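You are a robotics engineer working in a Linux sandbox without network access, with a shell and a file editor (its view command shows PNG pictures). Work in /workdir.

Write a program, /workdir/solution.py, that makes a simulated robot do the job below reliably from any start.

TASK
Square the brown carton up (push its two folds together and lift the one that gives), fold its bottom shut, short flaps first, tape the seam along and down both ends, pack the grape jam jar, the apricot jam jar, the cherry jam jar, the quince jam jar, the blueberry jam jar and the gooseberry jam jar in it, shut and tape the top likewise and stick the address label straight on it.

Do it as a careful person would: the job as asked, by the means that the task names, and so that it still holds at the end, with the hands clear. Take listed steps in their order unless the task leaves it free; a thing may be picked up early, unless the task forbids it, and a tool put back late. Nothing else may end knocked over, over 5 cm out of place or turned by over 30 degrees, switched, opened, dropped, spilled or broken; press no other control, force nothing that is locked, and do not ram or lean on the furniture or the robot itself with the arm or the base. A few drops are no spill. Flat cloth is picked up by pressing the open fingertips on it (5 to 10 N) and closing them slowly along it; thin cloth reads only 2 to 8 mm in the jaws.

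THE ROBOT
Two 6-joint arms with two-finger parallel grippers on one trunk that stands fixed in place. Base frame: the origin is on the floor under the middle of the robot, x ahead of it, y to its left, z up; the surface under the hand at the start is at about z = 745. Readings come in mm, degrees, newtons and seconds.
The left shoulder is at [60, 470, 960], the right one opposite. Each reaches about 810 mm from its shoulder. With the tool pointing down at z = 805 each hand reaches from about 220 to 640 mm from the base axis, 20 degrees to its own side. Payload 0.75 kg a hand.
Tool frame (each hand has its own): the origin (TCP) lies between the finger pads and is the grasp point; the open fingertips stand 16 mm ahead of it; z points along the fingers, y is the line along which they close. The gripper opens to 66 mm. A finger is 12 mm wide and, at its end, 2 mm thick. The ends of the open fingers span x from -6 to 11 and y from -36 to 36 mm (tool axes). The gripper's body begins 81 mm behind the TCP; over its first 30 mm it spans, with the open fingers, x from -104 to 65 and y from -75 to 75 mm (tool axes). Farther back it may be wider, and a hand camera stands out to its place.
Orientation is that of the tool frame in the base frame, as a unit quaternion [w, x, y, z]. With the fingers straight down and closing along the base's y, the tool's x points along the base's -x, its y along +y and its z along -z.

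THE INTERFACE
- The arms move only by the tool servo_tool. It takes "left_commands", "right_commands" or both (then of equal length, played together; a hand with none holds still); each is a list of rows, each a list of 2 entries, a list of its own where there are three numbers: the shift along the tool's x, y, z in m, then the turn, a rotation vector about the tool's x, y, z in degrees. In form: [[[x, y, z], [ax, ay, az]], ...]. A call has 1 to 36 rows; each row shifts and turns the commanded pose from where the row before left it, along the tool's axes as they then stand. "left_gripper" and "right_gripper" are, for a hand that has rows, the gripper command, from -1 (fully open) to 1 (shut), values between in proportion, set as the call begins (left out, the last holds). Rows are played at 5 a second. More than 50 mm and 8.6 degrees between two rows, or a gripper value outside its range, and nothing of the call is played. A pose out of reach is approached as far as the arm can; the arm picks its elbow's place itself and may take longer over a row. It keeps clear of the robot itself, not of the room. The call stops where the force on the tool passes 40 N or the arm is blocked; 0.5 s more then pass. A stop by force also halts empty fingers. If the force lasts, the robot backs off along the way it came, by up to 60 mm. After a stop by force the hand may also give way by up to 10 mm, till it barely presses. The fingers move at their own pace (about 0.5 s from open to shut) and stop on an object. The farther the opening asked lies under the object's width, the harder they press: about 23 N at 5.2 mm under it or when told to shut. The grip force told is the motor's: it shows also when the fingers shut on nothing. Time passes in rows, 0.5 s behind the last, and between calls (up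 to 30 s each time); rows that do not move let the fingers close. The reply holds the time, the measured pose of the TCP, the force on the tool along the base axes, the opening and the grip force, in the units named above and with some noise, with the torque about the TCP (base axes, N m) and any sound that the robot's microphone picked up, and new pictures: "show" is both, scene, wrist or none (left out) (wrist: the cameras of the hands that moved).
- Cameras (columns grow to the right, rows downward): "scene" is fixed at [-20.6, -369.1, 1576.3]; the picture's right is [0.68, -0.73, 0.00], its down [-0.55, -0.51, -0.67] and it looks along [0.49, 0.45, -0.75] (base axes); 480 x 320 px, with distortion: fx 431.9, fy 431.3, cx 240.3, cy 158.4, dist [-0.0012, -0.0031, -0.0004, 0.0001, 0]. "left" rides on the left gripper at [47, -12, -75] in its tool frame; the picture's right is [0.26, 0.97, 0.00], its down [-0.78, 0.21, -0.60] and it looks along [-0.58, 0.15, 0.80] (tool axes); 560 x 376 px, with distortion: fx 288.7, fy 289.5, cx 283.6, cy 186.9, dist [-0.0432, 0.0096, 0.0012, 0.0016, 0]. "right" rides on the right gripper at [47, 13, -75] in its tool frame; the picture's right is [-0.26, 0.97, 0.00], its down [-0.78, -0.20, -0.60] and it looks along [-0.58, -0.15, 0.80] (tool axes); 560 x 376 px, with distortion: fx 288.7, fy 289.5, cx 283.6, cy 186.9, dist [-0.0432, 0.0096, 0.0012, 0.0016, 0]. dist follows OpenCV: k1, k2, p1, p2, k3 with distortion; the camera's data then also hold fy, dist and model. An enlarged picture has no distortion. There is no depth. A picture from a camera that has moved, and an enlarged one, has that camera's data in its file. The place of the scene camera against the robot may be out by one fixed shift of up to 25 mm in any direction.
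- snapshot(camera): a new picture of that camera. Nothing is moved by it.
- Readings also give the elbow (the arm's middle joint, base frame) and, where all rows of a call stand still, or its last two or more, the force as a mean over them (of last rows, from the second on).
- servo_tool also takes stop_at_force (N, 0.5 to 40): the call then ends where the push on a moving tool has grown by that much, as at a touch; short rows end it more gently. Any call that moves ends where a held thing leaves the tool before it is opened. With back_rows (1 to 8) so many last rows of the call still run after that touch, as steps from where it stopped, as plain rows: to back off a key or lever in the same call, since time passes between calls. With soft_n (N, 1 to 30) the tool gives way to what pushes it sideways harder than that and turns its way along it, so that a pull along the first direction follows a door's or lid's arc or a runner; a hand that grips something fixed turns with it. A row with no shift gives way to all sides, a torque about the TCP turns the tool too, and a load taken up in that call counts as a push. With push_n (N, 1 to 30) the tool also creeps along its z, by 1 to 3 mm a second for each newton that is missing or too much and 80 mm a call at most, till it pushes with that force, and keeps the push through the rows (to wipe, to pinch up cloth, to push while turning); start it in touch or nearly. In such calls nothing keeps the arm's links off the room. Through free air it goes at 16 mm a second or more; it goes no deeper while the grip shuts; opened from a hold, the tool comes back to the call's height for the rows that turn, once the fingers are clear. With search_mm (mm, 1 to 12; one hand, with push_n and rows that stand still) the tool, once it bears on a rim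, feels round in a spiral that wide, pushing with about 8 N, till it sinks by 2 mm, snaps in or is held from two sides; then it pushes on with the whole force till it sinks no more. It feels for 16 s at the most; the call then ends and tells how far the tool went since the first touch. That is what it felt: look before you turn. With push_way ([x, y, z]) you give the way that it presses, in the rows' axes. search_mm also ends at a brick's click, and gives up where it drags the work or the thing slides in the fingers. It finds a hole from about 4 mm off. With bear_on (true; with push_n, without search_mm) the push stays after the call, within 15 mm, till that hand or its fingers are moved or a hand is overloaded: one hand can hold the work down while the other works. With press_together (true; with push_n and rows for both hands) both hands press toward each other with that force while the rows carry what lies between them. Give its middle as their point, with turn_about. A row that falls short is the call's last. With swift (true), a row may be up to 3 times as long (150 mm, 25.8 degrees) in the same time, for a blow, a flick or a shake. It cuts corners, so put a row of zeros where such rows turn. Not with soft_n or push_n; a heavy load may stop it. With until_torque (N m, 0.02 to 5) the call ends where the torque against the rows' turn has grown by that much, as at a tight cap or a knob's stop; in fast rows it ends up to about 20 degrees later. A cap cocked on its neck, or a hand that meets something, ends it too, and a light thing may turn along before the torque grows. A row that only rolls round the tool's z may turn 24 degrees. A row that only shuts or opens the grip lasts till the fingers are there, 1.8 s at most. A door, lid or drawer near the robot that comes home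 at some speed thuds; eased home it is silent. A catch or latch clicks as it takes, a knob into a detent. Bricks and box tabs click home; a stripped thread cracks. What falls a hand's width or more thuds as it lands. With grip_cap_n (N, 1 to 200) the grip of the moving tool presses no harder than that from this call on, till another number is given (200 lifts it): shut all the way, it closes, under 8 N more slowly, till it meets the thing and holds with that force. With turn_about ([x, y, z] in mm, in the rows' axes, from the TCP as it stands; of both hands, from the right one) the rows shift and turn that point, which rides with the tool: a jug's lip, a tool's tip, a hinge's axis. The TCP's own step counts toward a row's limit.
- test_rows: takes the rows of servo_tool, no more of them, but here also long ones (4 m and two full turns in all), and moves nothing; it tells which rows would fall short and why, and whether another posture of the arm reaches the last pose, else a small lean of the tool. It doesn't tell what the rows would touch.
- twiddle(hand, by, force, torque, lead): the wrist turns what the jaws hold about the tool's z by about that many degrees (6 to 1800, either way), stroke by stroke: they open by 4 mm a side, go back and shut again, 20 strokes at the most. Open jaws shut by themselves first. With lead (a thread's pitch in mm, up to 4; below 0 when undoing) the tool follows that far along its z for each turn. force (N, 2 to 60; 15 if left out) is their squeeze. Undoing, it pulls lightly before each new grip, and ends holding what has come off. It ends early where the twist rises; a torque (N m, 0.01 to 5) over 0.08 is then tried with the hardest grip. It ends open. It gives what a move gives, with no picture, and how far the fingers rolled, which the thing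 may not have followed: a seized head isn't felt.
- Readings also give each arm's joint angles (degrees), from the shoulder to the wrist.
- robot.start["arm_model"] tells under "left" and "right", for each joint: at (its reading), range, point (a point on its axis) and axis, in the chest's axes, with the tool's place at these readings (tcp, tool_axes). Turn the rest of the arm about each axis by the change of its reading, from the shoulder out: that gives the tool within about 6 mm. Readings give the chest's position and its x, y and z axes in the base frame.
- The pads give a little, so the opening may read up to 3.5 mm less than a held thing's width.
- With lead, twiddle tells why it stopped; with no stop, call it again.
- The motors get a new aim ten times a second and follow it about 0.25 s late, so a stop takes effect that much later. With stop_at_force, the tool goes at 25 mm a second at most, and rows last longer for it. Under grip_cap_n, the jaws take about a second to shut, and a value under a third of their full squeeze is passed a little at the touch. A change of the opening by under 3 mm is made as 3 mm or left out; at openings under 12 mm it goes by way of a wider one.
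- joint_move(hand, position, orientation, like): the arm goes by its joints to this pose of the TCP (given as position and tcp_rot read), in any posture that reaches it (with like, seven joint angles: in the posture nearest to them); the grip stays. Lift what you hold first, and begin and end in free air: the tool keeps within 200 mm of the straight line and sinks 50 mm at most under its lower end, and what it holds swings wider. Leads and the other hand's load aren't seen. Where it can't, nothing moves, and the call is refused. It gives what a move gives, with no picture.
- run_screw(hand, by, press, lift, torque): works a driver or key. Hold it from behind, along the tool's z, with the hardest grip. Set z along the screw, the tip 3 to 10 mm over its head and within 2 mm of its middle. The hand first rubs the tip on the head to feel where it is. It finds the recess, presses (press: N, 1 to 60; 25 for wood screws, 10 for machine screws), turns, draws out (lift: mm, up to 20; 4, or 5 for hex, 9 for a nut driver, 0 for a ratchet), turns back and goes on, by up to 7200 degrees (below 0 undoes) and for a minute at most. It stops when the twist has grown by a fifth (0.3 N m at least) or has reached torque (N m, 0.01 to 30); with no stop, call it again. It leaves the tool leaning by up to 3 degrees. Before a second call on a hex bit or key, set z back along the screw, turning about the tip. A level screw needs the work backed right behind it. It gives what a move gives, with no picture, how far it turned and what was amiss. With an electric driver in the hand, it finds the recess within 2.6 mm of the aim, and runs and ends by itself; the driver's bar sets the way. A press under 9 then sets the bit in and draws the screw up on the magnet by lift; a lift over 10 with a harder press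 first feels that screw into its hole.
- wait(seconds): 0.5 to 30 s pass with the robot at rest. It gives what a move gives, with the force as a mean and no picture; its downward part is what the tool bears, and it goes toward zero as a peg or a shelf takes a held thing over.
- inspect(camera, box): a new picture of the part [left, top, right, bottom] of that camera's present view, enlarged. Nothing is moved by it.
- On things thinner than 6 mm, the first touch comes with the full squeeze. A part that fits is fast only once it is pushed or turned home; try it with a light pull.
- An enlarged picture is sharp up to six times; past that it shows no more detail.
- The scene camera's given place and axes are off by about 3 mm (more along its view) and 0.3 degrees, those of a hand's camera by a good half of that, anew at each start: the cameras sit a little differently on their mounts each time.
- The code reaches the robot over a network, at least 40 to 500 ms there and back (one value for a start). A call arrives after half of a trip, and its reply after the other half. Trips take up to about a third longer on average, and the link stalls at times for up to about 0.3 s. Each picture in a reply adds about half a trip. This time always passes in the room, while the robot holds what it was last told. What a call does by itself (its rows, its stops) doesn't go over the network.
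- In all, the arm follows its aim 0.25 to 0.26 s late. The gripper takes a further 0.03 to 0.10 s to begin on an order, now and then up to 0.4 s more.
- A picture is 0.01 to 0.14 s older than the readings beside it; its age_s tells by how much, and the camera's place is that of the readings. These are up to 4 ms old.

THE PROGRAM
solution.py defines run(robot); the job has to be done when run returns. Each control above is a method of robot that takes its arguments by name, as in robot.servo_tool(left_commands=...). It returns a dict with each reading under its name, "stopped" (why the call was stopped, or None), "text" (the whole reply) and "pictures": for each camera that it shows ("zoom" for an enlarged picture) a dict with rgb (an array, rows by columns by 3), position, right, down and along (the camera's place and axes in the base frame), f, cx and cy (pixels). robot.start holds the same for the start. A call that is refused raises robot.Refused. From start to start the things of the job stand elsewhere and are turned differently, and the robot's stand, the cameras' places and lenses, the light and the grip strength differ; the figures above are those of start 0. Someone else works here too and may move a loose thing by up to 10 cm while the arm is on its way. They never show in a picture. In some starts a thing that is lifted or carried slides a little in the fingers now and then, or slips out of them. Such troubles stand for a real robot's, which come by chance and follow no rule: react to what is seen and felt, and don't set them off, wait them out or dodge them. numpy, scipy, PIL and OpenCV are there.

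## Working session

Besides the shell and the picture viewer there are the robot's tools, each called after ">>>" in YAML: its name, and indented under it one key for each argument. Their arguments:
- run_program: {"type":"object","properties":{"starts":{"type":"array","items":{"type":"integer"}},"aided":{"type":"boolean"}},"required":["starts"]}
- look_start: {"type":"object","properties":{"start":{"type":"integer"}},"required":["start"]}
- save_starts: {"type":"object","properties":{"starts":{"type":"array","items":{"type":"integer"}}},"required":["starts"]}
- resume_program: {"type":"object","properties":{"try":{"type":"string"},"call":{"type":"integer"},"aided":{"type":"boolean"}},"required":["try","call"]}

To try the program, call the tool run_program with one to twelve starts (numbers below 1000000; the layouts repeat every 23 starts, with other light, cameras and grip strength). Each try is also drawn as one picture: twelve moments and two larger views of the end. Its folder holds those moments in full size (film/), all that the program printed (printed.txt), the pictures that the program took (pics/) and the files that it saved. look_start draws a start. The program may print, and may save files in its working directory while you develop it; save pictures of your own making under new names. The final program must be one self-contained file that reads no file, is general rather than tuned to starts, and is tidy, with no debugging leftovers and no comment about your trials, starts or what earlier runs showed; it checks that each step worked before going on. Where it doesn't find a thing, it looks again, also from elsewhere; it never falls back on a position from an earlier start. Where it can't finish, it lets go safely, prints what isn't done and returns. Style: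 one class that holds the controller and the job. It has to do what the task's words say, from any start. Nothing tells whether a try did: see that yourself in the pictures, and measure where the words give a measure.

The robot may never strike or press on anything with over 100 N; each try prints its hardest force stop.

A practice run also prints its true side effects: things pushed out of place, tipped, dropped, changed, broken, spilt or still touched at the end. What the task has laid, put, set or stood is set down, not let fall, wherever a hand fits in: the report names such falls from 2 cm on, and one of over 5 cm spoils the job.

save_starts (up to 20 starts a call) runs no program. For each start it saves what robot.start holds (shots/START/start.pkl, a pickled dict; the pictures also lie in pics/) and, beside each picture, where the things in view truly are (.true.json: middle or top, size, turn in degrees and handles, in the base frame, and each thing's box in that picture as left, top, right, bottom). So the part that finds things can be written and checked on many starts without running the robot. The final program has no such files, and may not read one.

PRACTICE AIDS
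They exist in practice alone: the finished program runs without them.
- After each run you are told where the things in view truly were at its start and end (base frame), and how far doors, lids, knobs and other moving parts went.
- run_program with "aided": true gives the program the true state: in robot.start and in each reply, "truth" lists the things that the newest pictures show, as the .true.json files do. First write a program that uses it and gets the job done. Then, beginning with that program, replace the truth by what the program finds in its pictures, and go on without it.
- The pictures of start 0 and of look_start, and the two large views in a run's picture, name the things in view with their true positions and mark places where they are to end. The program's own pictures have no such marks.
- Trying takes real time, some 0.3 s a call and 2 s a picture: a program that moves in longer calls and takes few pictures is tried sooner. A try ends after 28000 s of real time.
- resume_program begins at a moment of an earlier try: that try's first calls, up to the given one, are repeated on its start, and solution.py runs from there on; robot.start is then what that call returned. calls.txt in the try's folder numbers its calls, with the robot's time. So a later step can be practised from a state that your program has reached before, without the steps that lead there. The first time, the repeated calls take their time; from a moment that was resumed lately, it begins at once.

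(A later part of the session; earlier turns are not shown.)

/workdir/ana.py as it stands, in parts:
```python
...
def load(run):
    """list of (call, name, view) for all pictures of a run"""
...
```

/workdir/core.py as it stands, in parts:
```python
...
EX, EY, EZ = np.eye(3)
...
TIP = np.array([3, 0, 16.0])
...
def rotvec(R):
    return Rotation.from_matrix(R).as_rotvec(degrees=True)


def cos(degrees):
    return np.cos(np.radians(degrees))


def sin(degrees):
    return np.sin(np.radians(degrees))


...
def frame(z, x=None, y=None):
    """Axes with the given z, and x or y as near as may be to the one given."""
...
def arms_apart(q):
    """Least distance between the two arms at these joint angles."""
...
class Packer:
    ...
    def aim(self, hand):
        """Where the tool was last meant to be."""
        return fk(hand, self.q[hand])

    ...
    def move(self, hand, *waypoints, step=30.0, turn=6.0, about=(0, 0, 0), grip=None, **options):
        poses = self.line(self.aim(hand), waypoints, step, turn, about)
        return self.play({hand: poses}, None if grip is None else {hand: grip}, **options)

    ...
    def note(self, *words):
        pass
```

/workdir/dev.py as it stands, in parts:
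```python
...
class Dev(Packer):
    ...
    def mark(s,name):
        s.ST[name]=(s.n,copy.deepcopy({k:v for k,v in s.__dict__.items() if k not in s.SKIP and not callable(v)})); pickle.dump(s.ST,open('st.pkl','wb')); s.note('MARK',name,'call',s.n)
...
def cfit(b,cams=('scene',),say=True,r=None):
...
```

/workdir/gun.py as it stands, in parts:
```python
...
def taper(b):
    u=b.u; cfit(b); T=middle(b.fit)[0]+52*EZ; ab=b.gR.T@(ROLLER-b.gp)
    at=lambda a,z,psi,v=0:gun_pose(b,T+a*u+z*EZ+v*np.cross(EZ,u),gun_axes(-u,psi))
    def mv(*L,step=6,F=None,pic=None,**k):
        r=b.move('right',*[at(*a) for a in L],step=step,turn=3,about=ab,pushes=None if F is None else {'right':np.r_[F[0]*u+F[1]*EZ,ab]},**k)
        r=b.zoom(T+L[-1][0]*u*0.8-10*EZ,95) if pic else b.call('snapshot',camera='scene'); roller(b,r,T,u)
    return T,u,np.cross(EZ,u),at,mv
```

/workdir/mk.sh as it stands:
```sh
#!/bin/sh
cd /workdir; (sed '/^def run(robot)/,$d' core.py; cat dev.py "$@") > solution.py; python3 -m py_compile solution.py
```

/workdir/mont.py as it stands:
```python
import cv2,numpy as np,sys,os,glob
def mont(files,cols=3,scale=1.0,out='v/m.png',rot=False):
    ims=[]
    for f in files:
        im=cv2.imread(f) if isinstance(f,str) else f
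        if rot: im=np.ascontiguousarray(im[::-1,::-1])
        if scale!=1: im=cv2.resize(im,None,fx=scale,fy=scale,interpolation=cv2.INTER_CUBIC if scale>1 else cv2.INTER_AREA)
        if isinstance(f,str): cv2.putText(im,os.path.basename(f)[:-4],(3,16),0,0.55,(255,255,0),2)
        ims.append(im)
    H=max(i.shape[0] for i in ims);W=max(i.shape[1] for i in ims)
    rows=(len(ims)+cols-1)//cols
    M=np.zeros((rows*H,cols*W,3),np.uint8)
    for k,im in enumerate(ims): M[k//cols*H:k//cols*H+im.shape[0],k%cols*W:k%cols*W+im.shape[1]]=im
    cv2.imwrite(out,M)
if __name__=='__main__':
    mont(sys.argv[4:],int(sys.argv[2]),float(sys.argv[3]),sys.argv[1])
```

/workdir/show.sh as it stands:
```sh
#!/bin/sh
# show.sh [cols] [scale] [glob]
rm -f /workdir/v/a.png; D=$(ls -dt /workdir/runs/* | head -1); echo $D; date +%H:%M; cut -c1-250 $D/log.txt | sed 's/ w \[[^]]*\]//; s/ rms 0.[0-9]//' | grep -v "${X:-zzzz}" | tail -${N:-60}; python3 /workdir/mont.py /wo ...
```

```bash
cd /workdir; N=40 ./show.sh
```

```text
/workdir/runs/070_start4
11:28
   FIT A [207.   35.1 863.9] u [-29.6  -0.1] th 88.4 kb=65 fb=76 lb=89 lt=-1 rb=89 
133 play t313 |r [347 1 924] e[-9.8 5 -0.8] r1 F[-1 2 5] w0
   FIT A [215.1  29.  863.7] u [-29.6  -0. ] th 92.5 kb=65 fb=88 lb=89 rb=90 
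134 play t316 |l [283 126 944] e[0.9 0.2 -1.7] r0 F[-1 -6 1] w2
   FIT A [215.   27.7 863.7] u [-29.4   0. ] th 92.6 kb=35 fb=88 lb=90 rb=90 
135 play t319 |l [283 125 945] e[1 -0.7 -0.6] r0 F[2 -3 -2] w30
136 play t322 |l [224 139 982] e[0.2 -1 -0.5] r0 F[0 -6 -3] w30
   FIT A [215.1  27.6 863.8] u [-29.4  -0. ] th 92.6 kb=35 fb=89 lb=90 rb=90 
137 play t326 |l [331 99 1020] e[0.4 1.2 -0.5] r0 F[-1 4 -2] w66
   FIT A [215.1  27.6 863.8] u [-29.4  -0. ] th 92.6 kb=35 fb=89 lb=90 rb=90 
138 play t329 |l [313 63 965] e[2 0.2 2.3] r0 F[-1 2 1] w66
   FIT A [215.1  27.6 863.8] u [-29.4  -0. ] th 92.6 kb=41 fb=89 lb=90 rb=90 
139 play t332 |l [309 58 927] e[0.9 -0.5 -2.2] r0 F[0 2 13] w66
   FIT A [214.8  27.8 863.7] u [-29.5  -0. ] th 92.6 kb=90 fb=90 lb=90 rb=90 
39
140 play t336 |r [337 -39 1008] e[-0.2 0.7 -0.5] r0 F[2 5 1] w0
   FIT A [214.4  26.5 863.9] u [-29.3  -0.1] th 92.7 kb=90 fb=90 lb=90 lt=-1 rb=90 
141 swing t339 |r [272 -423 828] e[1 2.2 -0.1] r0 F[4 4 -1] w0
142 play t341 |r [290 -427 798] e[-0.5 0.3 -1.1] r0 F[1 3 -6] w50
143 play t343 |r [310 -430 769] e[0.3 0.2 -0.6] r0 F[-2 2 -2] w50
144 play t345 |r [311 -430 770] e[1.8 0.1 0.2] r0 F[2 1 3] w22
22.0
145 play t348 |r [309 -431 800] e[-0.6 -0.9 -0.2] r0 F[1 1 -6] w22
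146 play t350 |r [309 -430 909] e[-0.2 -0.4 -0.6] r0 F[0 -2 -6] w22
   GUN handle err [5.  1.9 3.5] centre [98.2 21.7 -0.2] -6.0 3 [] []
droop 2.3102300366464954 [37.3 -1.9 -6. ] [93.3 19.8 -3.8]
MARK g call 147
   FIT A [214.5  26.5 863.9] u [-29.3  -0.1] th 92.7 kb=90 fb=90 lb=90 lt=-1 rb=90 
149 swing t354 |r [434 -241 1045] e[-2.2 -2.6 1.4] r0 F[-7 -6 -6] w22
150 swing t356 |r [426 -14 1153] e[-3 -3.2 3.3] r1 F[-7 -11 -9] w22
151 play t359 |r [430 -11 1062] e[0.7 0.1 0.6] r0 F[-1 0 -6] w22
      ROLLER [138.  -1. -35.] vs model [ 2. -2.  2.] psi -19 side -1
MARK a call 152
```

```bash
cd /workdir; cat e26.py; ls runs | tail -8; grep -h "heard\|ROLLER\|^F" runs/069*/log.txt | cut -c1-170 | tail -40
```

```text
RESUME=('061_start4','c')
def job(b):
    M,u=b.M,b.u; cfit(b); M=middle(b.fit)[0]-3.5*EZ; b.M=M
    b.extra=[block((-104,-74,-120),(104,74,54),M,rot(EZ,-30))]
    take_gun(b,vec(268,-425,774),-7); b.mark('g')
    at=lambda a,z,psi:gun_pose(b,M+a*u+(52+z)*EZ,gun_axes(-u,psi))
    for psi in (-50,-35,-20,-10,0,10,20,35,50): b.note(psi,[(lambda e:(round(e[0]),e[1] is not None and round(e[1][0,5])))(ease('right',[at(a,z,psi)])) for a,z in((120,-50),(100,12),(-100,12),(-120,-50))])
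    ps=-25
    b.go('right',at(85,70,ps),at(85,0,ps),at(0,12,ps)); gstate(b,'right'); gstate(b); b.mark('a')
    Z=lambda:b.zoom(M+60*EZ+60*u,100)
    b.move('right',at(85,25,ps),step=10); Z()
    b.move('right',at(85,10,ps),step=3,pushes={'right':np.r_[-10*EZ,b.gR.T@(ROLLER-b.gp)]}); Z()
    b.move('right',at(55,10,ps),step=6); Z(); gstate(b,'right')
    b.move('right',at(25,10,ps),step=6); Z()
    b.move('right',at(20,45,ps),step=6,pushes={'right':0*EZ}); Z(); gstate(b,'right'); b.note(b.last['text'][-300:])
064_start4
065_start13
065_start4
066_start4
067_start4
068_start4
069_start4
070_start4
      ROLLER [139.   6. -33.] vs model [2. 5. 5.] psi -18 side 1
      ROLLER [118.   5. -33.] vs model [1. 5. 6.] psi -18 side 0
      ROLLER [116.   6. -33.] vs model [3. 5. 5.] psi -19 side 1
      ROLLER [112.   4. -25.] vs model [0. 5. 5.] psi -18 side 1
F 3 2.3 2.0
      ROLLER [111.   4. -25.] vs model [1. 5. 5.] psi -18 side 1
      ROLLER [110.   7. -14.] vs model [1. 4. 4.] psi -18 side 1
F 4 2.7 2.7
      ROLLER [115.   5. -32.] vs model [4. 4. 4.] psi -19 side 0
      ROLLER [112.   6. -31.] vs model [1. 4. 5.] psi -18 side 1
      ROLLER [109.   5. -24.] vs model [2. 5. 5.] psi -19 side 1
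F 5 4.9 3.7
178 play t393 |r [399 0 1067] e[-1.1 1.5 -1 ] r0 F[3 2 -3] w22 [heard: rip]
      ROLLER [109.   4. -24.] vs model [4. 3. 5.] psi -19 side 0
      ROLLER [108.   4. -15.] vs model [7. 5. 6.] psi -20 side 1
F 6 4.9 4.1
      ROLLER [106.   5. -14.] vs model [4. 4. 5.] psi -20 side 1
      ROLLER [103.   6.  -4.] vs model [5. 6. 5.] psi -20 side 1
      ROLLER [102.   4.   4.] vs model [5. 4. 4.] psi -20 side 1
      ROLLER [101.   4.  11.] vs model [5. 5. 6.] psi -20 side 1
190 play t410 |r [390 5 1106] e[6 -3.6 -4.6] r1 F[0 -5 -6] w22 [heard: rip]
      ROLLER [104.   4.  15.] vs model [7. 6. 5.] psi -21 side 1
      ROLLER [106.  -1.  11.] vs model [7. 6. 5.] psi -22 side 0
      ROLLER [104.  -2.  11.] vs model [20.  5.  6.] psi -26 side -1
196 play t419 |r [332 40 1110] e[1.7 0.1 2 ] r0 F[2 5 4] w22 [heard: rip]
      ROLLER [30.  3. 18.] vs model [2. 2. 3.] psi -19 side 0
```

```bash
cd /workdir; cat > e31.py <<'E'
RESUME=('070_start4','a')
def job(b):
    T,u,v,at,mv=taper(b); p=-19; T-=3*EZ
    mv((119,-38,p),step=4); mv((114,-38,p),(114,-38,p),step=2,F=(-7,0),pic=1)
    mv((114,-6,p),step=5,pic=1); mv((113,6,p),(106,17,p),step=4,F=(-1,0)); mv((92,18,p),step=5,F=(0,0),pic=1)
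    mv((92,12,p),(92,12,p),step=2,F=(0,-10)); mv((50,12,p),step=8,pic=1); b.mark('t')
    p0,R0=b.aim('left'); best=None
    for cam in (1,-1):
        R=frame(-v*sin(45)-EZ*cos(45),y=cam*u); d=np.linalg.norm(rotvec(R0.T@R))
        if best is None or d<best[0]: best=d,R
    R=best[1]; side=lambda z:(T+52*v-15*u+(z+4)*EZ-R@TIP,R)
    b.move('left',(p0+25*EZ,R0),pushes={'left':0*EZ},step=10); cfit(b)
    b.move('left',side(40),side(0),step=12); b.move('left',side(-1),side(-1),pushes={'left':-25*EZ}); cfit(b); b.note(round(arms_apart(b.q)))
    mv((-40,12,-25),step=10,pic=1); mv((-95,12,-40),step=8,pic=1); b.note(round(arms_apart(b.q))); b.mark('c')
    mv((-104,12,-50),(-112,7,-55),step=4,F=(3,-5),pic=1); mv((-114,-4,-58),(-114,-10,-58),step=4,F=(7,0),pic=1)
    mv((-114,-35,-58),step=5,pic=1); b.mark('d'); mv((-114,-50,-58),step=5,pic=1); mv((-114,-65,-58),step=5,pic=1); b.note(b.q['right']); b.mark('e')
E
./mk.sh sk.py gun.py e31.py; python3 dry.py | tail -c 600
```

```text
  -1. -44.] psi -19 side -1 ; 44 ;       ROLLER [138.  -1. -32.] vs model [178.  -1. -44.] psi -19 side -1 ;       ROLLER [138.  -1. -32.] vs model [233.  -1. -44.] psi -19 side -1 ; 124 ;       ROLLER [138.  -1. -32.] vs model [250.  -1. -39.] psi -19 side -1 ;       ROLLER [138.  -1. -32.] vs model [252.  -1. -22.] psi -19 side -1 ;       ROLLER [138.  -1. -32.] vs model [252.  -1.   3.] psi -19 side -1 ;       ROLLER [138.  -1. -32.] vs model [252.  -1.  18.] psi -19 side -1 ;       ROLLER [138.  -1. -32.] vs model [252.  -1.  33.] psi -19 side -1 ; [101.5  51.8  49.1 107.6 -73.5  31.6] ; 
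```

>>> resume_program:
  try: "070_start4"
  call: 152
  aided: true

```text
start 4: the program ran to its end; ended at 421 s after 34 calls; force stops 0; side effects: jam carton back bottom is still touched; picture: runs/071_start4/film.png
truly, at the start (base frame, mm): grape jam jar middle [544.0, 383.0, 783.0], turned 126.0 degrees; brown carton inside top [317.0, -5.0, 818.0], turned 0.0 degrees; apricot jam jar middle [503.0, 463.0, 783.0], turned 104.0 degrees; cherry jam jar middle [467.0, 342.0, 783.0], turned 138.0 degrees; quince jam jar middle [425.0, 422.0, 783.0], turned 113.0 degrees; blueberry jam jar middle [389.0, 301.0, 783.0], turned 118.0 degrees; gooseberry jam jar middle [347.0, 381.0, 783.0], turned 130.0 degrees; address label middle [443.0, -176.0, 820.0], turned -87.0 degrees; brown carton left wall middle [286.0, 37.0, 753.0], turned to 2.0 degrees (shut 90.0, open 0.0); brown carton left bottom flap middle [287.0, -43.0, 753.0], turned to 0.0 degrees (shut 90.0, open 0.0); brown carton left top flap middle [286.0, 116.0, 753.0], turned to 0.0 degrees (shut 90.0, open 0.0); brown carton front bottom flap middle [317.0, -47.0, 747.0], turned to 0.0 degrees (shut 90.0, open 0.0); brown carton front top flap middle [316.0, 121.0, 747.0], turned to 0.0 degrees (shut 90.0, open 0.0); brown carton back wall middle [456.0, 38.0, 756.0], turned to 178.0 degrees (shut 90.0, open 0.0); brown carton back bottom flap middle [457.0, -46.0, 756.0], turned to 0.0 degrees (shut 90.0, open 0.0); brown carton back top flap middle [456.0, 121.0, 756.0], turned to 0.0 degrees (shut 90.0, open 0.0)
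truly, at the end (base frame, mm): brown carton middle [301.0, -24.0, 864.0], turned -29.0 degrees; grape jam jar middle [544.0, 383.0, 783.0], turned 126.0 degrees; apricot jam jar middle [503.0, 463.0, 783.0], turned 104.0 degrees; cherry jam jar middle [467.0, 342.0, 783.0], turned 138.0 degrees; quince jam jar middle [425.0, 422.0, 783.0], turned 113.0 degrees; blueberry jam jar middle [389.0, 301.0, 783.0], turned 118.0 degrees; gooseberry jam jar middle [347.0, 381.0, 783.0], turned 130.0 degrees; address label middle [443.0, -176.0, 820.0], turned -87.0 degrees; brown carton back bottom flap middle [350.0, 76.0, 926.0], turned to 67.6 degrees (shut 90.0, open 0.0); brown carton back wall middle [366.0, 104.0, 864.0], turned to 87.6 degrees (shut 90.0, open 0.0); brown carton left bottom flap middle [276.0, 74.0, 909.0], turned to 89.0 degrees (shut 90.0, open 0.0); brown carton front bottom flap middle [315.0, 1.0, 934.0], turned to 52.7 degrees (shut 90.0, open 0.0); brown carton right bottom flap middle [390.0, 7.0, 909.0], turned to 88.6 degrees (shut 90.0, open 0.0); brown carton left wall middle [245.0, 90.0, 864.0], turned to 92.4 degrees (shut 90.0, open 0.0); brown carton right wall middle [422.0, -9.0, 864.0], turned to 92.4 degrees (shut 90.0, open 0.0); brown carton left top flap middle [244.0, 90.0, 784.0], turned to -1.2 degrees (shut 90.0, open 0.0)
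truly, parts that move: brown carton left wall turns from 90 (shut) to 0 (open) degrees: 2 at the start, 2 to 92.6 on the way, 92.4 at the end; brown carton left bottom flap turns from 90 (shut) to 0 (open) degrees: 0 at the start, 0 to 90 on the way, 89 at the end; brown carton left top flap turns from 90 (shut) to 0 (open) degrees: 0 at the start, -1.3 to 0 on the way, -1.2 at the end; brown carton front bottom flap turns from 90 (shut) to 0 (open) degrees: 0 at the start, 0 to 90.3 on the way, 52.7 at the end; brown carton front top flap turns from 90 (shut) to 0 (open) degrees: 0 at the start, 0 to 2.8 on the way, 2 at the end; brown carton back wall turns from 90 (shut) to 0 (open) degrees: 178 at the start, 87.4 to 178 on the way, 87.6 at the end; brown carton back bottom flap turns from 90 (shut) to 0 (open) degrees: 0 at the start, 0 to 90.3 on the way, 67.6 at the end; brown carton back top flap turns from 90 (shut) to 0 (open) degrees: 0 at the start, 0 to 0.6 on the way, 0.6 at the end
```

```bash
cd /workdir; N=50 ./show.sh 4 0.7
```

```text
/workdir/runs/071_start4
11:32
   FIT A [214.4  26.3 863.9] u [-29.3   0. ] th 92.7 kb=82 fb=81 ft=3 lb=90 rb=89 
154 play t362 |r [415 -3 1072] e[0.2 0.6 13.4] r2 F[-1 -1 -1] w0
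156 play t365 |r [387 17 1070] e[-23.9 17.6 10.8] r3 F[1 4 1] w0
   STATE  carton:[301, -24, 864] y-29.0 t90 kbf=81 fbf=80.3 lbf=89.4 lw=92.6 rbf=89.4 rw=92.6
158 play t368 |r [386 17 1102] e[-24.8 17.5 11.6] r4 F[2 3 2] w0
   STATE  carton:[301, -24, 864] y-29.0 t90 kbf=80.6 fbf=79.9 lbf=89.4 lw=92.6 rbf=89.4 rw=92.6
160 play t372 |r [398 6 1127] e[-5.5 2.9 13.3] r2 F[1 2 0] w0
162 play t375 |r [393 9 1126] e[1.6 -1.4 10.9] r2 F[2 2 1] w0
   STATE  carton:[301, -24, 864] y-29.0 t90 kbf=80.2 fbf=79.3 ftf=2.7 lbf=89.4 ltf=-1.2 lw=92.6 rbf=89.4 rw=92.6
164 play t378 |r [393 8 1108] e[1.1 -2.2 -1.3] r0 F[-1 -2 1] w0
166 play t381 |r [355 32 1105] e[-0.3 0.8 -3.6] r0 F[0 1 0] w0
   STATE  carton:[301, -24, 864] y-29.0 t90 kbf=79.9 fbf=78.9 ftf=2.7 lbf=89.4 ltf=-1.2 lw=92.6 rbf=89.4 rtf=0.6 rw=92.6
MARK t call 167
168 play t384 |l [312 52 976] e[3.6 -6.4 21.9] r3 F[0 1 -2] w66
   FIT A [214.4  26.6 864.1] u [-29.3  -0.1] th 92.5 kb=53 fb=53 ft=2 lb=89 lt=-1 rb=89 
170 play t390 |l [355 93 952] e[4.8 -8 22.1] r3 F[-1 0 0] w66
171 play t392 |l [354 96 937] e[3.6 -4.5 7.6] r1 F[-5 2 5] w66
   FIT A [214.6  26.8 863.9] u [-29.3  -0. ] th 92.4 kb=67 fb=53 lb=89 lt=-1 rb=89 
44
173 play t397 |r [259 85 1100] e[-1.7 -0.2 -4.6] r1 F[-1 -6 -3] w0
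   STATE  carton:[301, -24, 864] y-29.0 t90 kbf=67.3 ktf=0.6 fbf=52.7 lbf=89 ltf=-1.2 lw=92.4 rbf=88.6 rw=92.4
175 play t402 |r [173 133 1083] e[-0.6 -1.3 -3.9] r1 F[2 -8 -1] w0
   STATE  carton:[301, -24, 864] y-29.0 t90 kbf=67.3 ktf=0.6 fbf=52.7 lbf=89 ltf=-1.2 lw=92.4 rbf=88.6 rw=92.4
124
MARK c call 176
177 play t408 |r [138 159 1056] e[13.3 -3.3 2.9] r1 F[1 -7 -2] w0
   STATE  carton:[301, -24, 864] y-29.0 t90 kbf=67.3 ktf=0.6 fbf=52.7 lbf=89 ltf=-1.2 lw=92.4 rbf=88.6 rw=92.4
179 play t411 |r [145 162 1040] e[27.7 -4.6 11.2] r3 F[1 -9 -3] w0
   STATE  carton:[301, -24, 864] y-29.0 t90 kbf=67.4 ktf=0.6 fbf=52.7 lbf=89 ltf=-1.2 lw=92.4 rbf=88.6 rw=92.4
181 play t414 |r [144 163 1014] e[27.5 -3.6 10.1] r3 F[-3 15 1] w0
   STATE  carton:[301, -24, 864] y-29.0 t90 kbf=67.5 ktf=0.6 fbf=52.7 lbf=89 ltf=-1.2 lw=92.4 rbf=88.6 rw=92.4
MARK d call 182
183 play t417 |r [146 162 1001] e[28.8 -4.5 11.5] r3 F[0 -1 0] w0
   STATE  carton:[301, -24, 864] y-29.0 t90 kbf=67.6 ktf=0.6 fbf=52.7 lbf=89 ltf=-1.2 lw=92.4 rbf=88.6 rw=92.4
185 play t420 |r [146 162 984] e[28.7 -3.7 9.7] r3 F[-3 12 0] w0
   STATE  carton:[301, -24, 864] y-29.0 t90 kbf=67.6 ktf=0.6 fbf=52.7 lbf=89 ltf=-1.2 lw=92.4 rbf=88.6 rw=92.4
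[101.5  51.8  49.1 107.6 -73.5  31.6]
MARK e call 186
```

View /workdir/v/a.png

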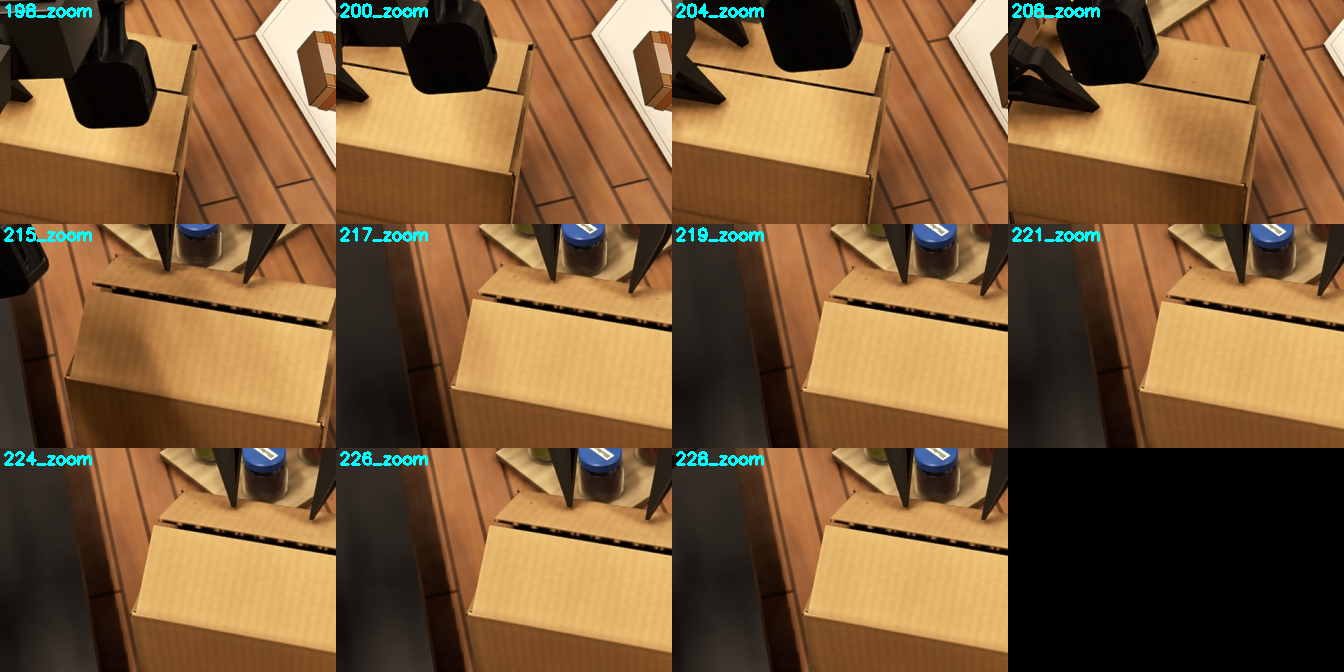

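```bash
cd /workdir; tail -25 runs/070_start4/calls.txt | cut -c1-160; echo; sed -n '145,156p' runs/071_start4/calls.txt | cut -c1-200; cat runs/071_start4/printed.txt | head
```

```text
128 299.4 s servo_tool
129 302.5 s servo_tool
130 305.1 s servo_tool
131 308.7 s servo_tool
132 309.4 s snapshot
133 313.3 s servo_tool
134 316.3 s servo_tool
135 318.8 s servo_tool
136 321.5 s servo_tool
137 325.5 s servo_tool
138 328.9 s servo_tool
139 332.1 s servo_tool
140 335.8 s servo_tool
141 339.1 s joint_move
142 341.0 s servo_tool
143 343.3 s servo_tool
144 345.4 s servo_tool
145 347.9 s servo_tool
146 350.4 s servo_tool
147 350.8 s snapshot
148 351.4 s snapshot
149 354.3 s joint_move
150 356.3 s joint_move
151 359.1 s servo_tool
152 359.5 s snapshot

145 347.9 s servo_tool
146 350.5 s servo_tool
147 350.9 s snapshot
148 351.5 s snapshot
149 353.4 s joint_move
150 355.3 s joint_move
151 358.1 s servo_tool
152 358.5 s snapshot
153 359.1 s snapshot
154 362.0 s servo_tool
155 362.5 s snapshot
156 364.9 s servo_tool
```

View /workdir/runs/071_start4/film.png

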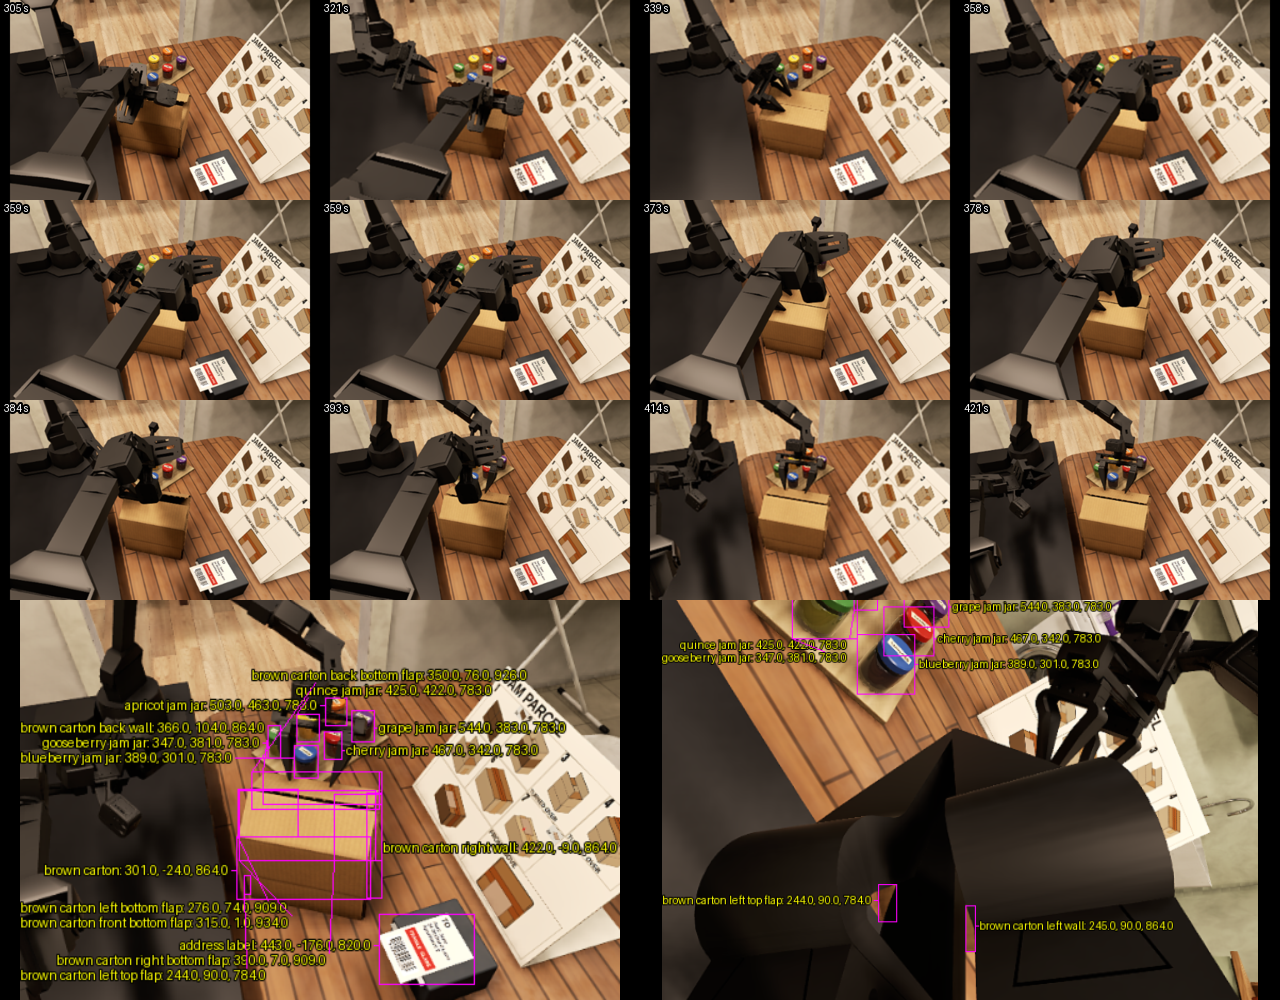

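```bash
cd /workdir; diff <(head -152 runs/070_start4/calls.txt) <(head -152 runs/071_start4/calls.txt) | head -20; ls runs/071_start4 runs/071_start4/pics | head -30; ls runs/070_start4/film runs/071_start4/film; python3 - <<'E'
import pickle
L=pickle.load(open('runs/070_start4/log.pkl','rb'))
for e in L[8:16]: print(e[0],e[1],e[2] if e[1]!='joint_move' else '',e[3].get('stopped'),e[3]['text'][:100].replace('\n',' '))
E
```

```text
146,152c146,152
< 146 350.4 s servo_tool
< 147 350.8 s snapshot
< 148 351.4 s snapshot
< 149 354.3 s joint_move
< 150 356.3 s joint_move
< 151 359.1 s servo_tool
< 152 359.5 s snapshot
---
> 146 350.5 s servo_tool
> 147 350.9 s snapshot
> 148 351.5 s snapshot
> 149 353.4 s joint_move
> 150 355.3 s joint_move
> 151 358.1 s servo_tool
> 152 358.5 s snapshot
runs/071_start4:
calls.txt
film
film.png
log.pkl
log.txt
pics
printed.txt
solution.py
st.pkl

runs/071_start4/pics:
193_scene.json
193_scene.png
194_scene.json
194_scene.png
196_scene.json
196_scene.png
198_zoom.json
198_zoom.png
200_zoom.json
200_zoom.png
202_scene.json
202_scene.png
204_zoom.json
204_zoom.png
206_scene.json
206_scene.png
208_zoom.json
208_zoom.png
runs/070_start4/film:
00_0s.png
01_23s.png
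02_54s.png
03_78s.png
04_104s.png
05_133s.png
06_178s.png
07_225s.png
08_282s.png
09_313s.png
10_332s.png
11_360s.png

runs/071_start4/film:
00_305s.png
01_321s.png
02_339s.png
03_358s.png
04_359s.png
05_359s.png
06_373s.png
07_378s.png
08_384s.png
09_393s.png
10_414s.png
11_421s.png
140 servo_tool {'show': 'scene'} None t: 335.8 left_position: [307.1, 56.7, 932.3] left_tcp_rot: [0.419, 0.241, 0.87, -0.1] left_ft_force:
141 joint_move  None t: 339.1 left_position: [307.0, 56.6, 932.3] left_tcp_rot: [0.419, 0.241, 0.87, -0.1] left_ft_force:
142 servo_tool {'show': 'none', 'right_gripper': -0.5151515151515151} None t: 341.0 left_position: [307.0, 56.5, 932.3] left_tcp_rot: [0.419, 0.241, 0.87, -0.1] left_ft_force:
143 servo_tool {'show': 'none'} None t: 343.3 left_position: [306.9, 56.4, 932.3] left_tcp_rot: [0.419, 0.242, 0.87, -0.1] left_ft_force:
144 servo_tool {'show': 'none', 'right_gripper': 1.0} None t: 345.4 left_position: [306.9, 56.4, 932.3] left_tcp_rot: [0.419, 0.242, 0.87, -0.1] left_ft_force:
145 servo_tool {'show': 'none'} None t: 347.9 left_position: [307.0, 56.3, 932.3] left_tcp_rot: [0.419, 0.242, 0.87, -0.1] left_ft_force:
146 servo_tool {'show': 'none'} None t: 350.4 left_position: [307.0, 56.3, 932.3] left_tcp_rot: [0.419, 0.242, 0.87, -0.1] left_ft_force:
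147 snapshot {'camera': 'right'} None taken
```

```bash
cd /workdir; (cat e30.py; sed '1,2d' e31.py) > e32.py; ./mk.sh sk.py gun.py e32.py; python3 dry.py | head -c 100
```

```text
dry ok
39 ; 0.0 ; 44 ; 124 ; [101.6  53.4  46.  108.  -74.2  30.2] ; 
```

>>> resume_program:
  try: "061_start4"
  call: 131
  aided: true

```text
start 4: the program ran to its end; ended at 425 s after 57 calls; force stops 0; side effects: jam carton back bottom is still touched; jam tape gun is still touched; picture: runs/072_start4/film.png
truly, at the start (base frame, mm): grape jam jar middle [544.0, 383.0, 783.0], turned 126.0 degrees; brown carton inside top [317.0, -5.0, 818.0], turned 0.0 degrees; apricot jam jar middle [503.0, 463.0, 783.0], turned 104.0 degrees; cherry jam jar middle [467.0, 342.0, 783.0], turned 138.0 degrees; quince jam jar middle [425.0, 422.0, 783.0], turned 113.0 degrees; blueberry jam jar middle [389.0, 301.0, 783.0], turned 118.0 degrees; gooseberry jam jar middle [347.0, 381.0, 783.0], turned 130.0 degrees; address label middle [443.0, -176.0, 820.0], turned -87.0 degrees; brown carton left wall middle [286.0, 37.0, 753.0], turned to 2.0 degrees (shut 90.0, open 0.0); brown carton left bottom flap middle [287.0, -43.0, 753.0], turned to 0.0 degrees (shut 90.0, open 0.0); brown carton left top flap middle [286.0, 116.0, 753.0], turned to 0.0 degrees (shut 90.0, open 0.0); brown carton front bottom flap middle [317.0, -47.0, 747.0], turned to 0.0 degrees (shut 90.0, open 0.0); brown carton front top flap middle [316.0, 121.0, 747.0], turned to 0.0 degrees (shut 90.0, open 0.0); brown carton back wall middle [456.0, 38.0, 756.0], turned to 178.0 degrees (shut 90.0, open 0.0); brown carton back bottom flap middle [457.0, -46.0, 756.0], turned to 0.0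 degrees (shut 90.0, open 0.0); brown carton back top flap middle [456.0, 121.0, 756.0], turned to 0.0 degrees (shut 90.0, open 0.0)
truly, at the end (base frame, mm): brown carton middle [300.0, -25.0, 864.0], turned -29.0 degrees; grape jam jar middle [544.0, 383.0, 783.0], turned 126.0 degrees; brown carton inside top [335.0, 38.0, 906.0], turned -29.0 degrees; apricot jam jar middle [503.0, 463.0, 783.0], turned 104.0 degrees; cherry jam jar middle [467.0, 342.0, 783.0], turned 138.0 degrees; quince jam jar middle [425.0, 422.0, 783.0], turned 113.0 degrees; blueberry jam jar middle [389.0, 301.0, 783.0], turned 118.0 degrees; gooseberry jam jar middle [347.0, 381.0, 783.0], turned 130.0 degrees; address label middle [443.0, -176.0, 820.0], turned -87.0 degrees; brown carton back bottom flap middle [348.0, 73.0, 912.0], turned to 90.3 degrees (shut 90.0, open 0.0); brown carton back wall middle [365.0, 104.0, 864.0], turned to 87.4 degrees (shut 90.0, open 0.0); red tape gun middle [183.0, 130.0, 1006.0], turned -35.0 degrees; brown carton left bottom flap middle [276.0, 73.0, 908.0], turned to 90.0 degrees (shut 90.0, open 0.0); brown carton front bottom flap middle [318.0, 7.0, 912.0], turned to 90.3 degrees (shut 90.0, open 0.0); brown carton right bottom flap middle [390.0, 6.0, 908.0], turned to 90.0 degrees (shut 90.0, open 0.0); brown carton left wall middle [244.0, 90.0, 864.0], turned to 92.6 degrees (shut 90.0, open 0.0)
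truly, parts that move: brown carton left wall turns from 90 (shut) to 0 (open) degrees: 2 at the start, 2 to 92.6 on the way, 92.6 at the end; brown carton left bottom flap turns from 90 (shut) to 0 (open) degrees: 0 at the start, 0 to 90 on the way, 90 at the end; brown carton left top flap turns from 90 (shut) to 0 (open) degrees: 0 at the start, -1.3 to 0 on the way, -1.2 at the end; brown carton front bottom flap turns from 90 (shut) to 0 (open) degrees: 0 at the start, 0 to 90.3 on the way, 90.3 at the end; brown carton front top flap turns from 90 (shut) to 0 (open) degrees: 0 at the start, 0 to 3 on the way, 3 at the end; brown carton back wall turns from 90 (shut) to 0 (open) degrees: 178 at the start, 87.4 to 178 on the way, 87.4 at the end; brown carton back bottom flap turns from 90 (shut) to 0 (open) degrees: 0 at the start, 0 to 90.3 on the way, 90.3 at the end; brown carton back top flap turns from 90 (shut) to 0 (open) degrees: 0 at the start, 0 to 0.4 on the way, 0.4 at the end
```

```bash
cd /workdir; X="FIT" N=70 ./show.sh 4 0.7 | cut -c1-130
```

```text
/workdir/runs/072_start4
11:37
137 play t326 |l [330 98 1021] e[-0.2 0.4 -0.2] r0 F[-2 2 -1] w66
138 play t329 |l [313 63 964] e[2 0.2 1.6] r0 F[-1 3 -1] w66
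139 play t332 |l [309 58 927] e[1 0.2 -1.8] r0 F[-1 4 15] w66
39
140 play t336 |r [338 -40 1008] e[1 -0.1 -0.4] r0 F[3 7 1] w0
141 swing t339 |r [272 -423 828] e[1.4 2.6 0 ] r0 F[4 4 -1] w0
142 play t341 |r [291 -426 799] e[0.8 1.9 -0.3] r0 F[2 3 -7] w50
143 play t343 |r [290 -428 799] e[-0.4 -0.6 0.1] r0 F[-1 0 -4] w50
144 play t345 |r [309 -431 769] e[-0.6 -0.5 -0.6] r0 F[1 1 -2] w50
145 play t348 |r [309 -430 770] e[-0.3 -0.2 -0.4] r0 F[0 1 0] w22
22.0
146 play t350 |r [309 -430 800] e[-0.5 0 -0.4] r0 F[0 2 -6] w22
147 play t352 |r [308 -430 909] e[-1.9 0.3 -0.7] r0 F[-3 -4 -4] w22
   GUN handle err [5.7 1.6 3.6] centre [99.2 20.7  0.1] -6.0 3 [] []
droop 2.1517376827644563 [36.5 -1.6 -6.2] [93.4 19.  -3.5]
MARK g call 148
150 swing t357 |r [435 -242 1044] e[-1.6 -2.8 0.7] r0 F[-6 -6 -6] w22
151 swing t359 |r [427 -14 1154] e[-1.8 -3.1 4.1] r0 F[-7 -11 -10] w22
152 play t361 |r [429 -11 1063] e[0.4 -0.2 1.7] r0 F[1 1 -4] w22
      ROLLER [137.  -1. -35.] vs model [ 2. -2.  1.] psi -19 side -1
MARK a call 153
155 play t365 |r [416 -3 1060] e[1 0.6 0.9] r0 F[4 6 -2] w22
      ROLLER [122.  -1. -35.] vs model [ 3. -2.  2.] psi -19 side -1
157 play t368 |r [407 3 1059] e[-3.3 3.3 0.4] r0 F[6 4 -3] w22
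   STATE  carton:[301, -24, 864] y-29.0 t90 kbf=90.3 fbf=90.3 ftf=2.8 lbf=90 lw=92.6 rbf=90 rtf=0.6 rw=92.6
      ROLLER [113.  -0. -36.] vs model [ 4. -2.  1.] psi -19 side 0
159 play t372 |r [406 2 1089] e[-5.2 3.2 -1.8] r1 F[6 -1 -7] w22 [heard: rip]
   STATE  carton:[301, -24, 864] y-29.0 t90 kbf=90.3 fbf=90.3 ftf=2.7 lbf=90 lw=92.6 rbf=90 rtf=0.6 rw=92.6
      ROLLER [111.  -2.  -7.] vs model [ 3. -2.  0.] psi -19 side -1
161 play t376 |r [401 4 1111] e[-3.3 1 -2.4] r0 F[-2 -5 -9] w22
      ROLLER [105.  -5.  16.] vs model [ 4. -4.  1.] psi -19 side -1
163 play t378 |r [393 9 1114] e[1.8 -0.7 -0.7] r0 F[4 8 -2] w22
   STATE  carton:[301, -24, 864] y-29.0 t90 kbf=90.3 fbf=90.3 ftf=2.7 lbf=90 ltf=-1.2 lw=92.6 rbf=90 rtf=0.6 rw=92.6
      ROLLER [97. -1. 18.] vs model [ 2. -2.  0.] psi -19 side 0
165 play t381 |r [393 10 1112] e[1.1 -0.6 2.8] r1 F[-1 -2 0] w22 [heard: rip]
      ROLLER [99. -3. 17.] vs model [ 4. -5.  2.] psi -20 side -1
167 play t385 |r [359 29 1112] e[3.6 -2.2 3.2] r1 F[1 0 2] w22 [heard: rip]
   STATE  carton:[301, -24, 864] y-29.0 t90 kbf=90.3 fbf=90.3 ftf=2.7 lbf=90 ltf=-1.2 lw=92.6 rbf=90 rtf=0.6 rw=92.6
      ROLLER [58. -3. 17.] vs model [ 3. -4.  1.] psi -20 side -1
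MARK t call 168
169 play t388 |l [308 59 954] e[0.3 1.1 0 ] r0 F[0 3 -1] w66
171 play t394 |l [351 101 930] e[0.5 0.7 0 ] r0 F[-1 0 -2] w66
172 play t396 |l [351 101 928] e[1.1 0.8 -1.7] r0 F[-2 3 14] w66
44
174 play t401 |r [265 82 1108] e[4.5 -2.9 3.3] r1 F[0 -4 1] w22 [heard: rip, rip]
   STATE  carton:[300, -24, 864] y-29.0 t90 kbf=90.3 fbf=90.3 ftf=3 lbf=90 ltf=-1.2 lw=92.6 rbf=90 rtf=0.6 rw=92.6
      ROLLER [-32.  -5.  16.] vs model [ 1. -6.  0.] psi -26 side -1
176 play t405 |r [177 132 1091] e[3.6 -1.8 3.4] r0 F[2 -5 2] w22 [heard: rip, rip]
   STATE  carton:[300, -24, 864] y-29.0 t90 kbf=90.3 fbf=90.3 lbf=90 ltf=-1.2 lw=92.6 rbf=90 rtf=0.6 rw=92.6
      ROLLER [-87.  -6.  15.] vs model [ 4. -7. -0.] psi -41 side -1
124
MARK c call 177
178 play t411 |r [139 159 1057] e[13.9 -2.6 3.9] r2 F[0 1 0] w22
   STATE  carton:[300, -24, 864] y-29.0 t90 kbf=90.3 fbf=90.3 lbf=90 ltf=-1.2 lw=92.6 rbf=90 rtf=0.6 rw=92.6
      ROLLER [-92.  -4.  15.] vs model [ 5. -6.  2.] psi -57 side -2
180 play t415 |r [140 162 1044] e[23.3 -4.4 14.4] r3 F[2 -11 0] w22 [heard: rip]
   STATE  carton:[300, -24, 864] y-29.0 t90 kbf=90.3 fbf=90.3 lbf=90 ltf=-1.2 lw=92.6 rbf=90 rtf=0.6 rw=92.6
      ROLLER [-82.   0.  14.] vs model [ 4. -6.  3.] psi -62 side -2
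182 play t418 |r [142 162 1024] e[25.1 -4 19.6] r4 F[-3 7 4] w24
   STATE  carton:[300, -24, 864] y-29.0 t90 kbf=90.3 fbf=90.3 lbf=90 ltf=-1.2 lw=92.6 rbf=90 rtf=0.6 rw=92.6
      ROLLER [-68.   0.  13.] vs model [14. -7. 20.] psi -69 side -2
MARK d call 183
184 play t421 |r [143 163 1012] e[26.1 -3.3 22.4] r4 F[0 -5 3] w25 [heard: rip]
   STATE  carton:[300, -25, 864] y-29.0 t90 kbf=90.3 fbf=90.3 lbf=90 ltf=-1.2 lw=92.6 rbf=90 rtf=0.6 rw=92.6
      ROLLER [-61.  -0.  13.] vs model [ 21. -10.  31.] psi -73 side -3
186 play t424 |r [144 163 996] e[27.3 -3.6 21.8] r5 F[-1 5 4] w26
   STATE  carton:[300, -25, 864] y-29.0 t90 kbf=90.3 fbf=90.3 lbf=90 ltf=-1.2 lw=92.6 rbf=90 rtf=0.6 rw=92.6
      ROLLER [-53.  -3.  12.] vs model [ 26. -12.  44.] psi -77 side -4
[101.5  51.8  49.1 107.6 -73.5  31.6]
MARK e call 187
```

View /workdir/v/a.png

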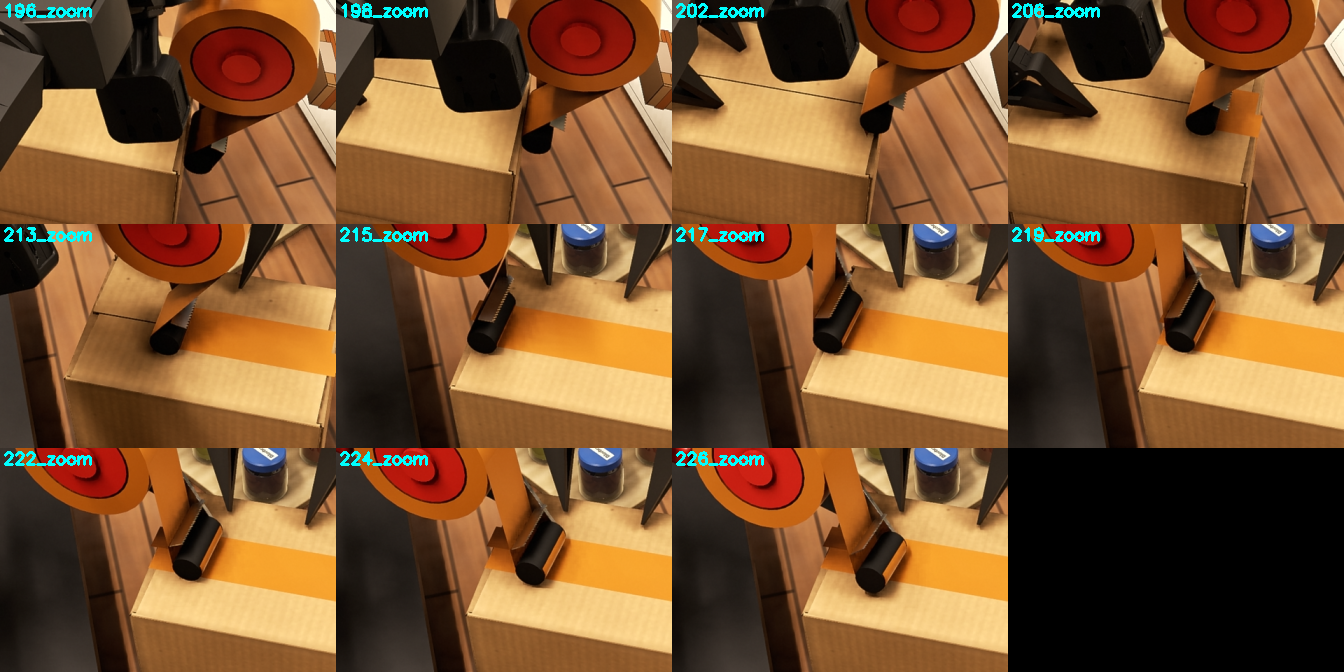

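```bash
cd /workdir; cat > e33.py <<'E'
RESUME=('072_start4','c')
def job(b):
    T,u,v,at,mv=taper(b); T-=1*EZ
    mv((-108,12,-45),step=4,F=(-2,-8),pic=1); mv((-122,8,-50),(-126,-4,-55),step=4,F=(0,0),pic=1)
    mv((-122,-10,-58),(-118,-10,-58),step=2,F=(6,0),pic=1)
    mv((-118,-35,-58),step=5,pic=1); b.mark('d'); mv((-118,-50,-58),step=5,pic=1); b.mark('e'); mv((-118,-65,-58),step=5,pic=1); mv((-118,-80,-58),step=5,pic=1); b.note(b.q['right'])
E
./mk.sh sk.py gun.py e33.py; python3 dry.py | head -c 100
```

```text
dry ok
      ROLLER [-87.  -6.  13.] vs model [21. -6.  1.] psi -41 side -1 ;       ROLLER [-87.  -6
```

>>> resume_program:
  try: "072_start4"
  call: 177
  aided: true

```text
start 4: the program ran to its end; ended at 406 s after 1 calls; force stops 0; side effects: jam carton back bottom is still touched; jam tape gun is still touched; picture: runs/073_start4/film.png
truly, at the start (base frame, mm): grape jam jar middle [544.0, 383.0, 783.0], turned 126.0 degrees; brown carton inside top [317.0, -5.0, 818.0], turned 0.0 degrees; apricot jam jar middle [503.0, 463.0, 783.0], turned 104.0 degrees; cherry jam jar middle [467.0, 342.0, 783.0], turned 138.0 degrees; quince jam jar middle [425.0, 422.0, 783.0], turned 113.0 degrees; blueberry jam jar middle [389.0, 301.0, 783.0], turned 118.0 degrees; gooseberry jam jar middle [347.0, 381.0, 783.0], turned 130.0 degrees; address label middle [443.0, -176.0, 820.0], turned -87.0 degrees; brown carton left wall middle [286.0, 37.0, 753.0], turned to 2.0 degrees (shut 90.0, open 0.0); brown carton left bottom flap middle [287.0, -43.0, 753.0], turned to 0.0 degrees (shut 90.0, open 0.0); brown carton left top flap middle [286.0, 116.0, 753.0], turned to 0.0 degrees (shut 90.0, open 0.0); brown carton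 front bottom flap middle [317.0, -47.0, 747.0], turned to 0.0 degrees (shut 90.0, open 0.0); brown carton front top flap middle [316.0, 121.0, 747.0], turned to 0.0 degrees (shut 90.0, open 0.0); brown carton back wall middle [456.0, 38.0, 756.0], turned to 178.0 degrees (shut 90.0, open 0.0); brown carton back bottom flap middle [457.0, -46.0, 756.0], turned to 0.0 degrees (shut 90.0, open 0.0); brown carton back top flap middle [456.0, 121.0, 756.0], turned to 0.0 degrees (shut 90.0, open 0.0)
truly, at the end (base frame, mm): brown carton middle [255.0, 118.0, 864.0], turned -68.0 degrees; grape jam jar middle [544.0, 383.0, 783.0], turned 126.0 degrees; brown carton inside top [322.0, 144.0, 906.0], turned -68.0 degrees; apricot jam jar middle [503.0, 463.0, 783.0], turned 104.0 degrees; cherry jam jar middle [467.0, 342.0, 783.0], turned 138.0 degrees; address label middle [443.0, -176.0, 820.0], turned -87.0 degrees; brown carton right bottom flap middle [349.0, 80.0, 908.0], turned to 90.0 degrees (shut 90.0, open 0.0); brown carton back bottom flap middle [358.0, 151.0, 912.0], turned to 90.3 degrees (shut 90.0, open 0.0); brown carton front bottom flap middle [262.0, 121.0, 947.0], turned to 12.1 degrees (shut 90.0, open 0.0); red tape gun middle [256.0, 93.0, 1055.0], turned -36.0 degrees; brown carton right wall middle [361.0, 47.0, 864.0], turned to 87.2 degrees (shut 90.0, open 0.0); brown carton back wall middle [391.0, 165.0, 864.0], turned to 92.8 degrees (shut 90.0, open 0.0); brown carton left bottom flap middle [298.0, 202.0, 908.0], turned to 90.0 degrees (shut 90.0, open 0.0); brown carton right top flap middle [361.0, 47.0, 784.0], turned to 0.6 degrees (shut 90.0, open 0.0); brown carton left wall middle [286.0, 236.0, 864.0], turned to 87.2 degrees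 (shut 90.0, open 0.0); brown carton front top flap middle [256.0, 118.0, 780.0], turned to 0.9 degrees (shut 90.0, open 0.0)
truly, parts that move: brown carton left wall turns from 90 (shut) to 0 (open) degrees: 2 at the start, 2 to 92.6 on the way, 87.2 at the end; brown carton left bottom flap turns from 90 (shut) to 0 (open) degrees: 0 at the start, 0 to 90 on the way, 90 at the end; brown carton left top flap turns from 90 (shut) to 0 (open) degrees: 0 at the start, -1.3 to 0 on the way, -1.2 at the end; brown carton front bottom flap turns from 90 (shut) to 0 (open) degrees: 0 at the start, 0 to 90.3 on the way, 12.1 at the end; brown carton front top flap turns from 90 (shut) to 0 (open) degrees: 0 at the start, 0 to 1.9 on the way, 0.9 at the end; brown carton back wall turns from 90 (shut) to 0 (open) degrees: 178 at the start, 87.4 to 178 on the way, 92.8 at the end; brown carton back bottom flap turns from 90 (shut) to 0 (open) degrees: 0 at the start, 0 to 90.3 on the way, 90.3 at the end; brown carton back top flap turns from 90 (shut) to 0 (open) degrees: 0 at the start, 0 to 0.8 on the way, 0.8 at the end
EXC
```

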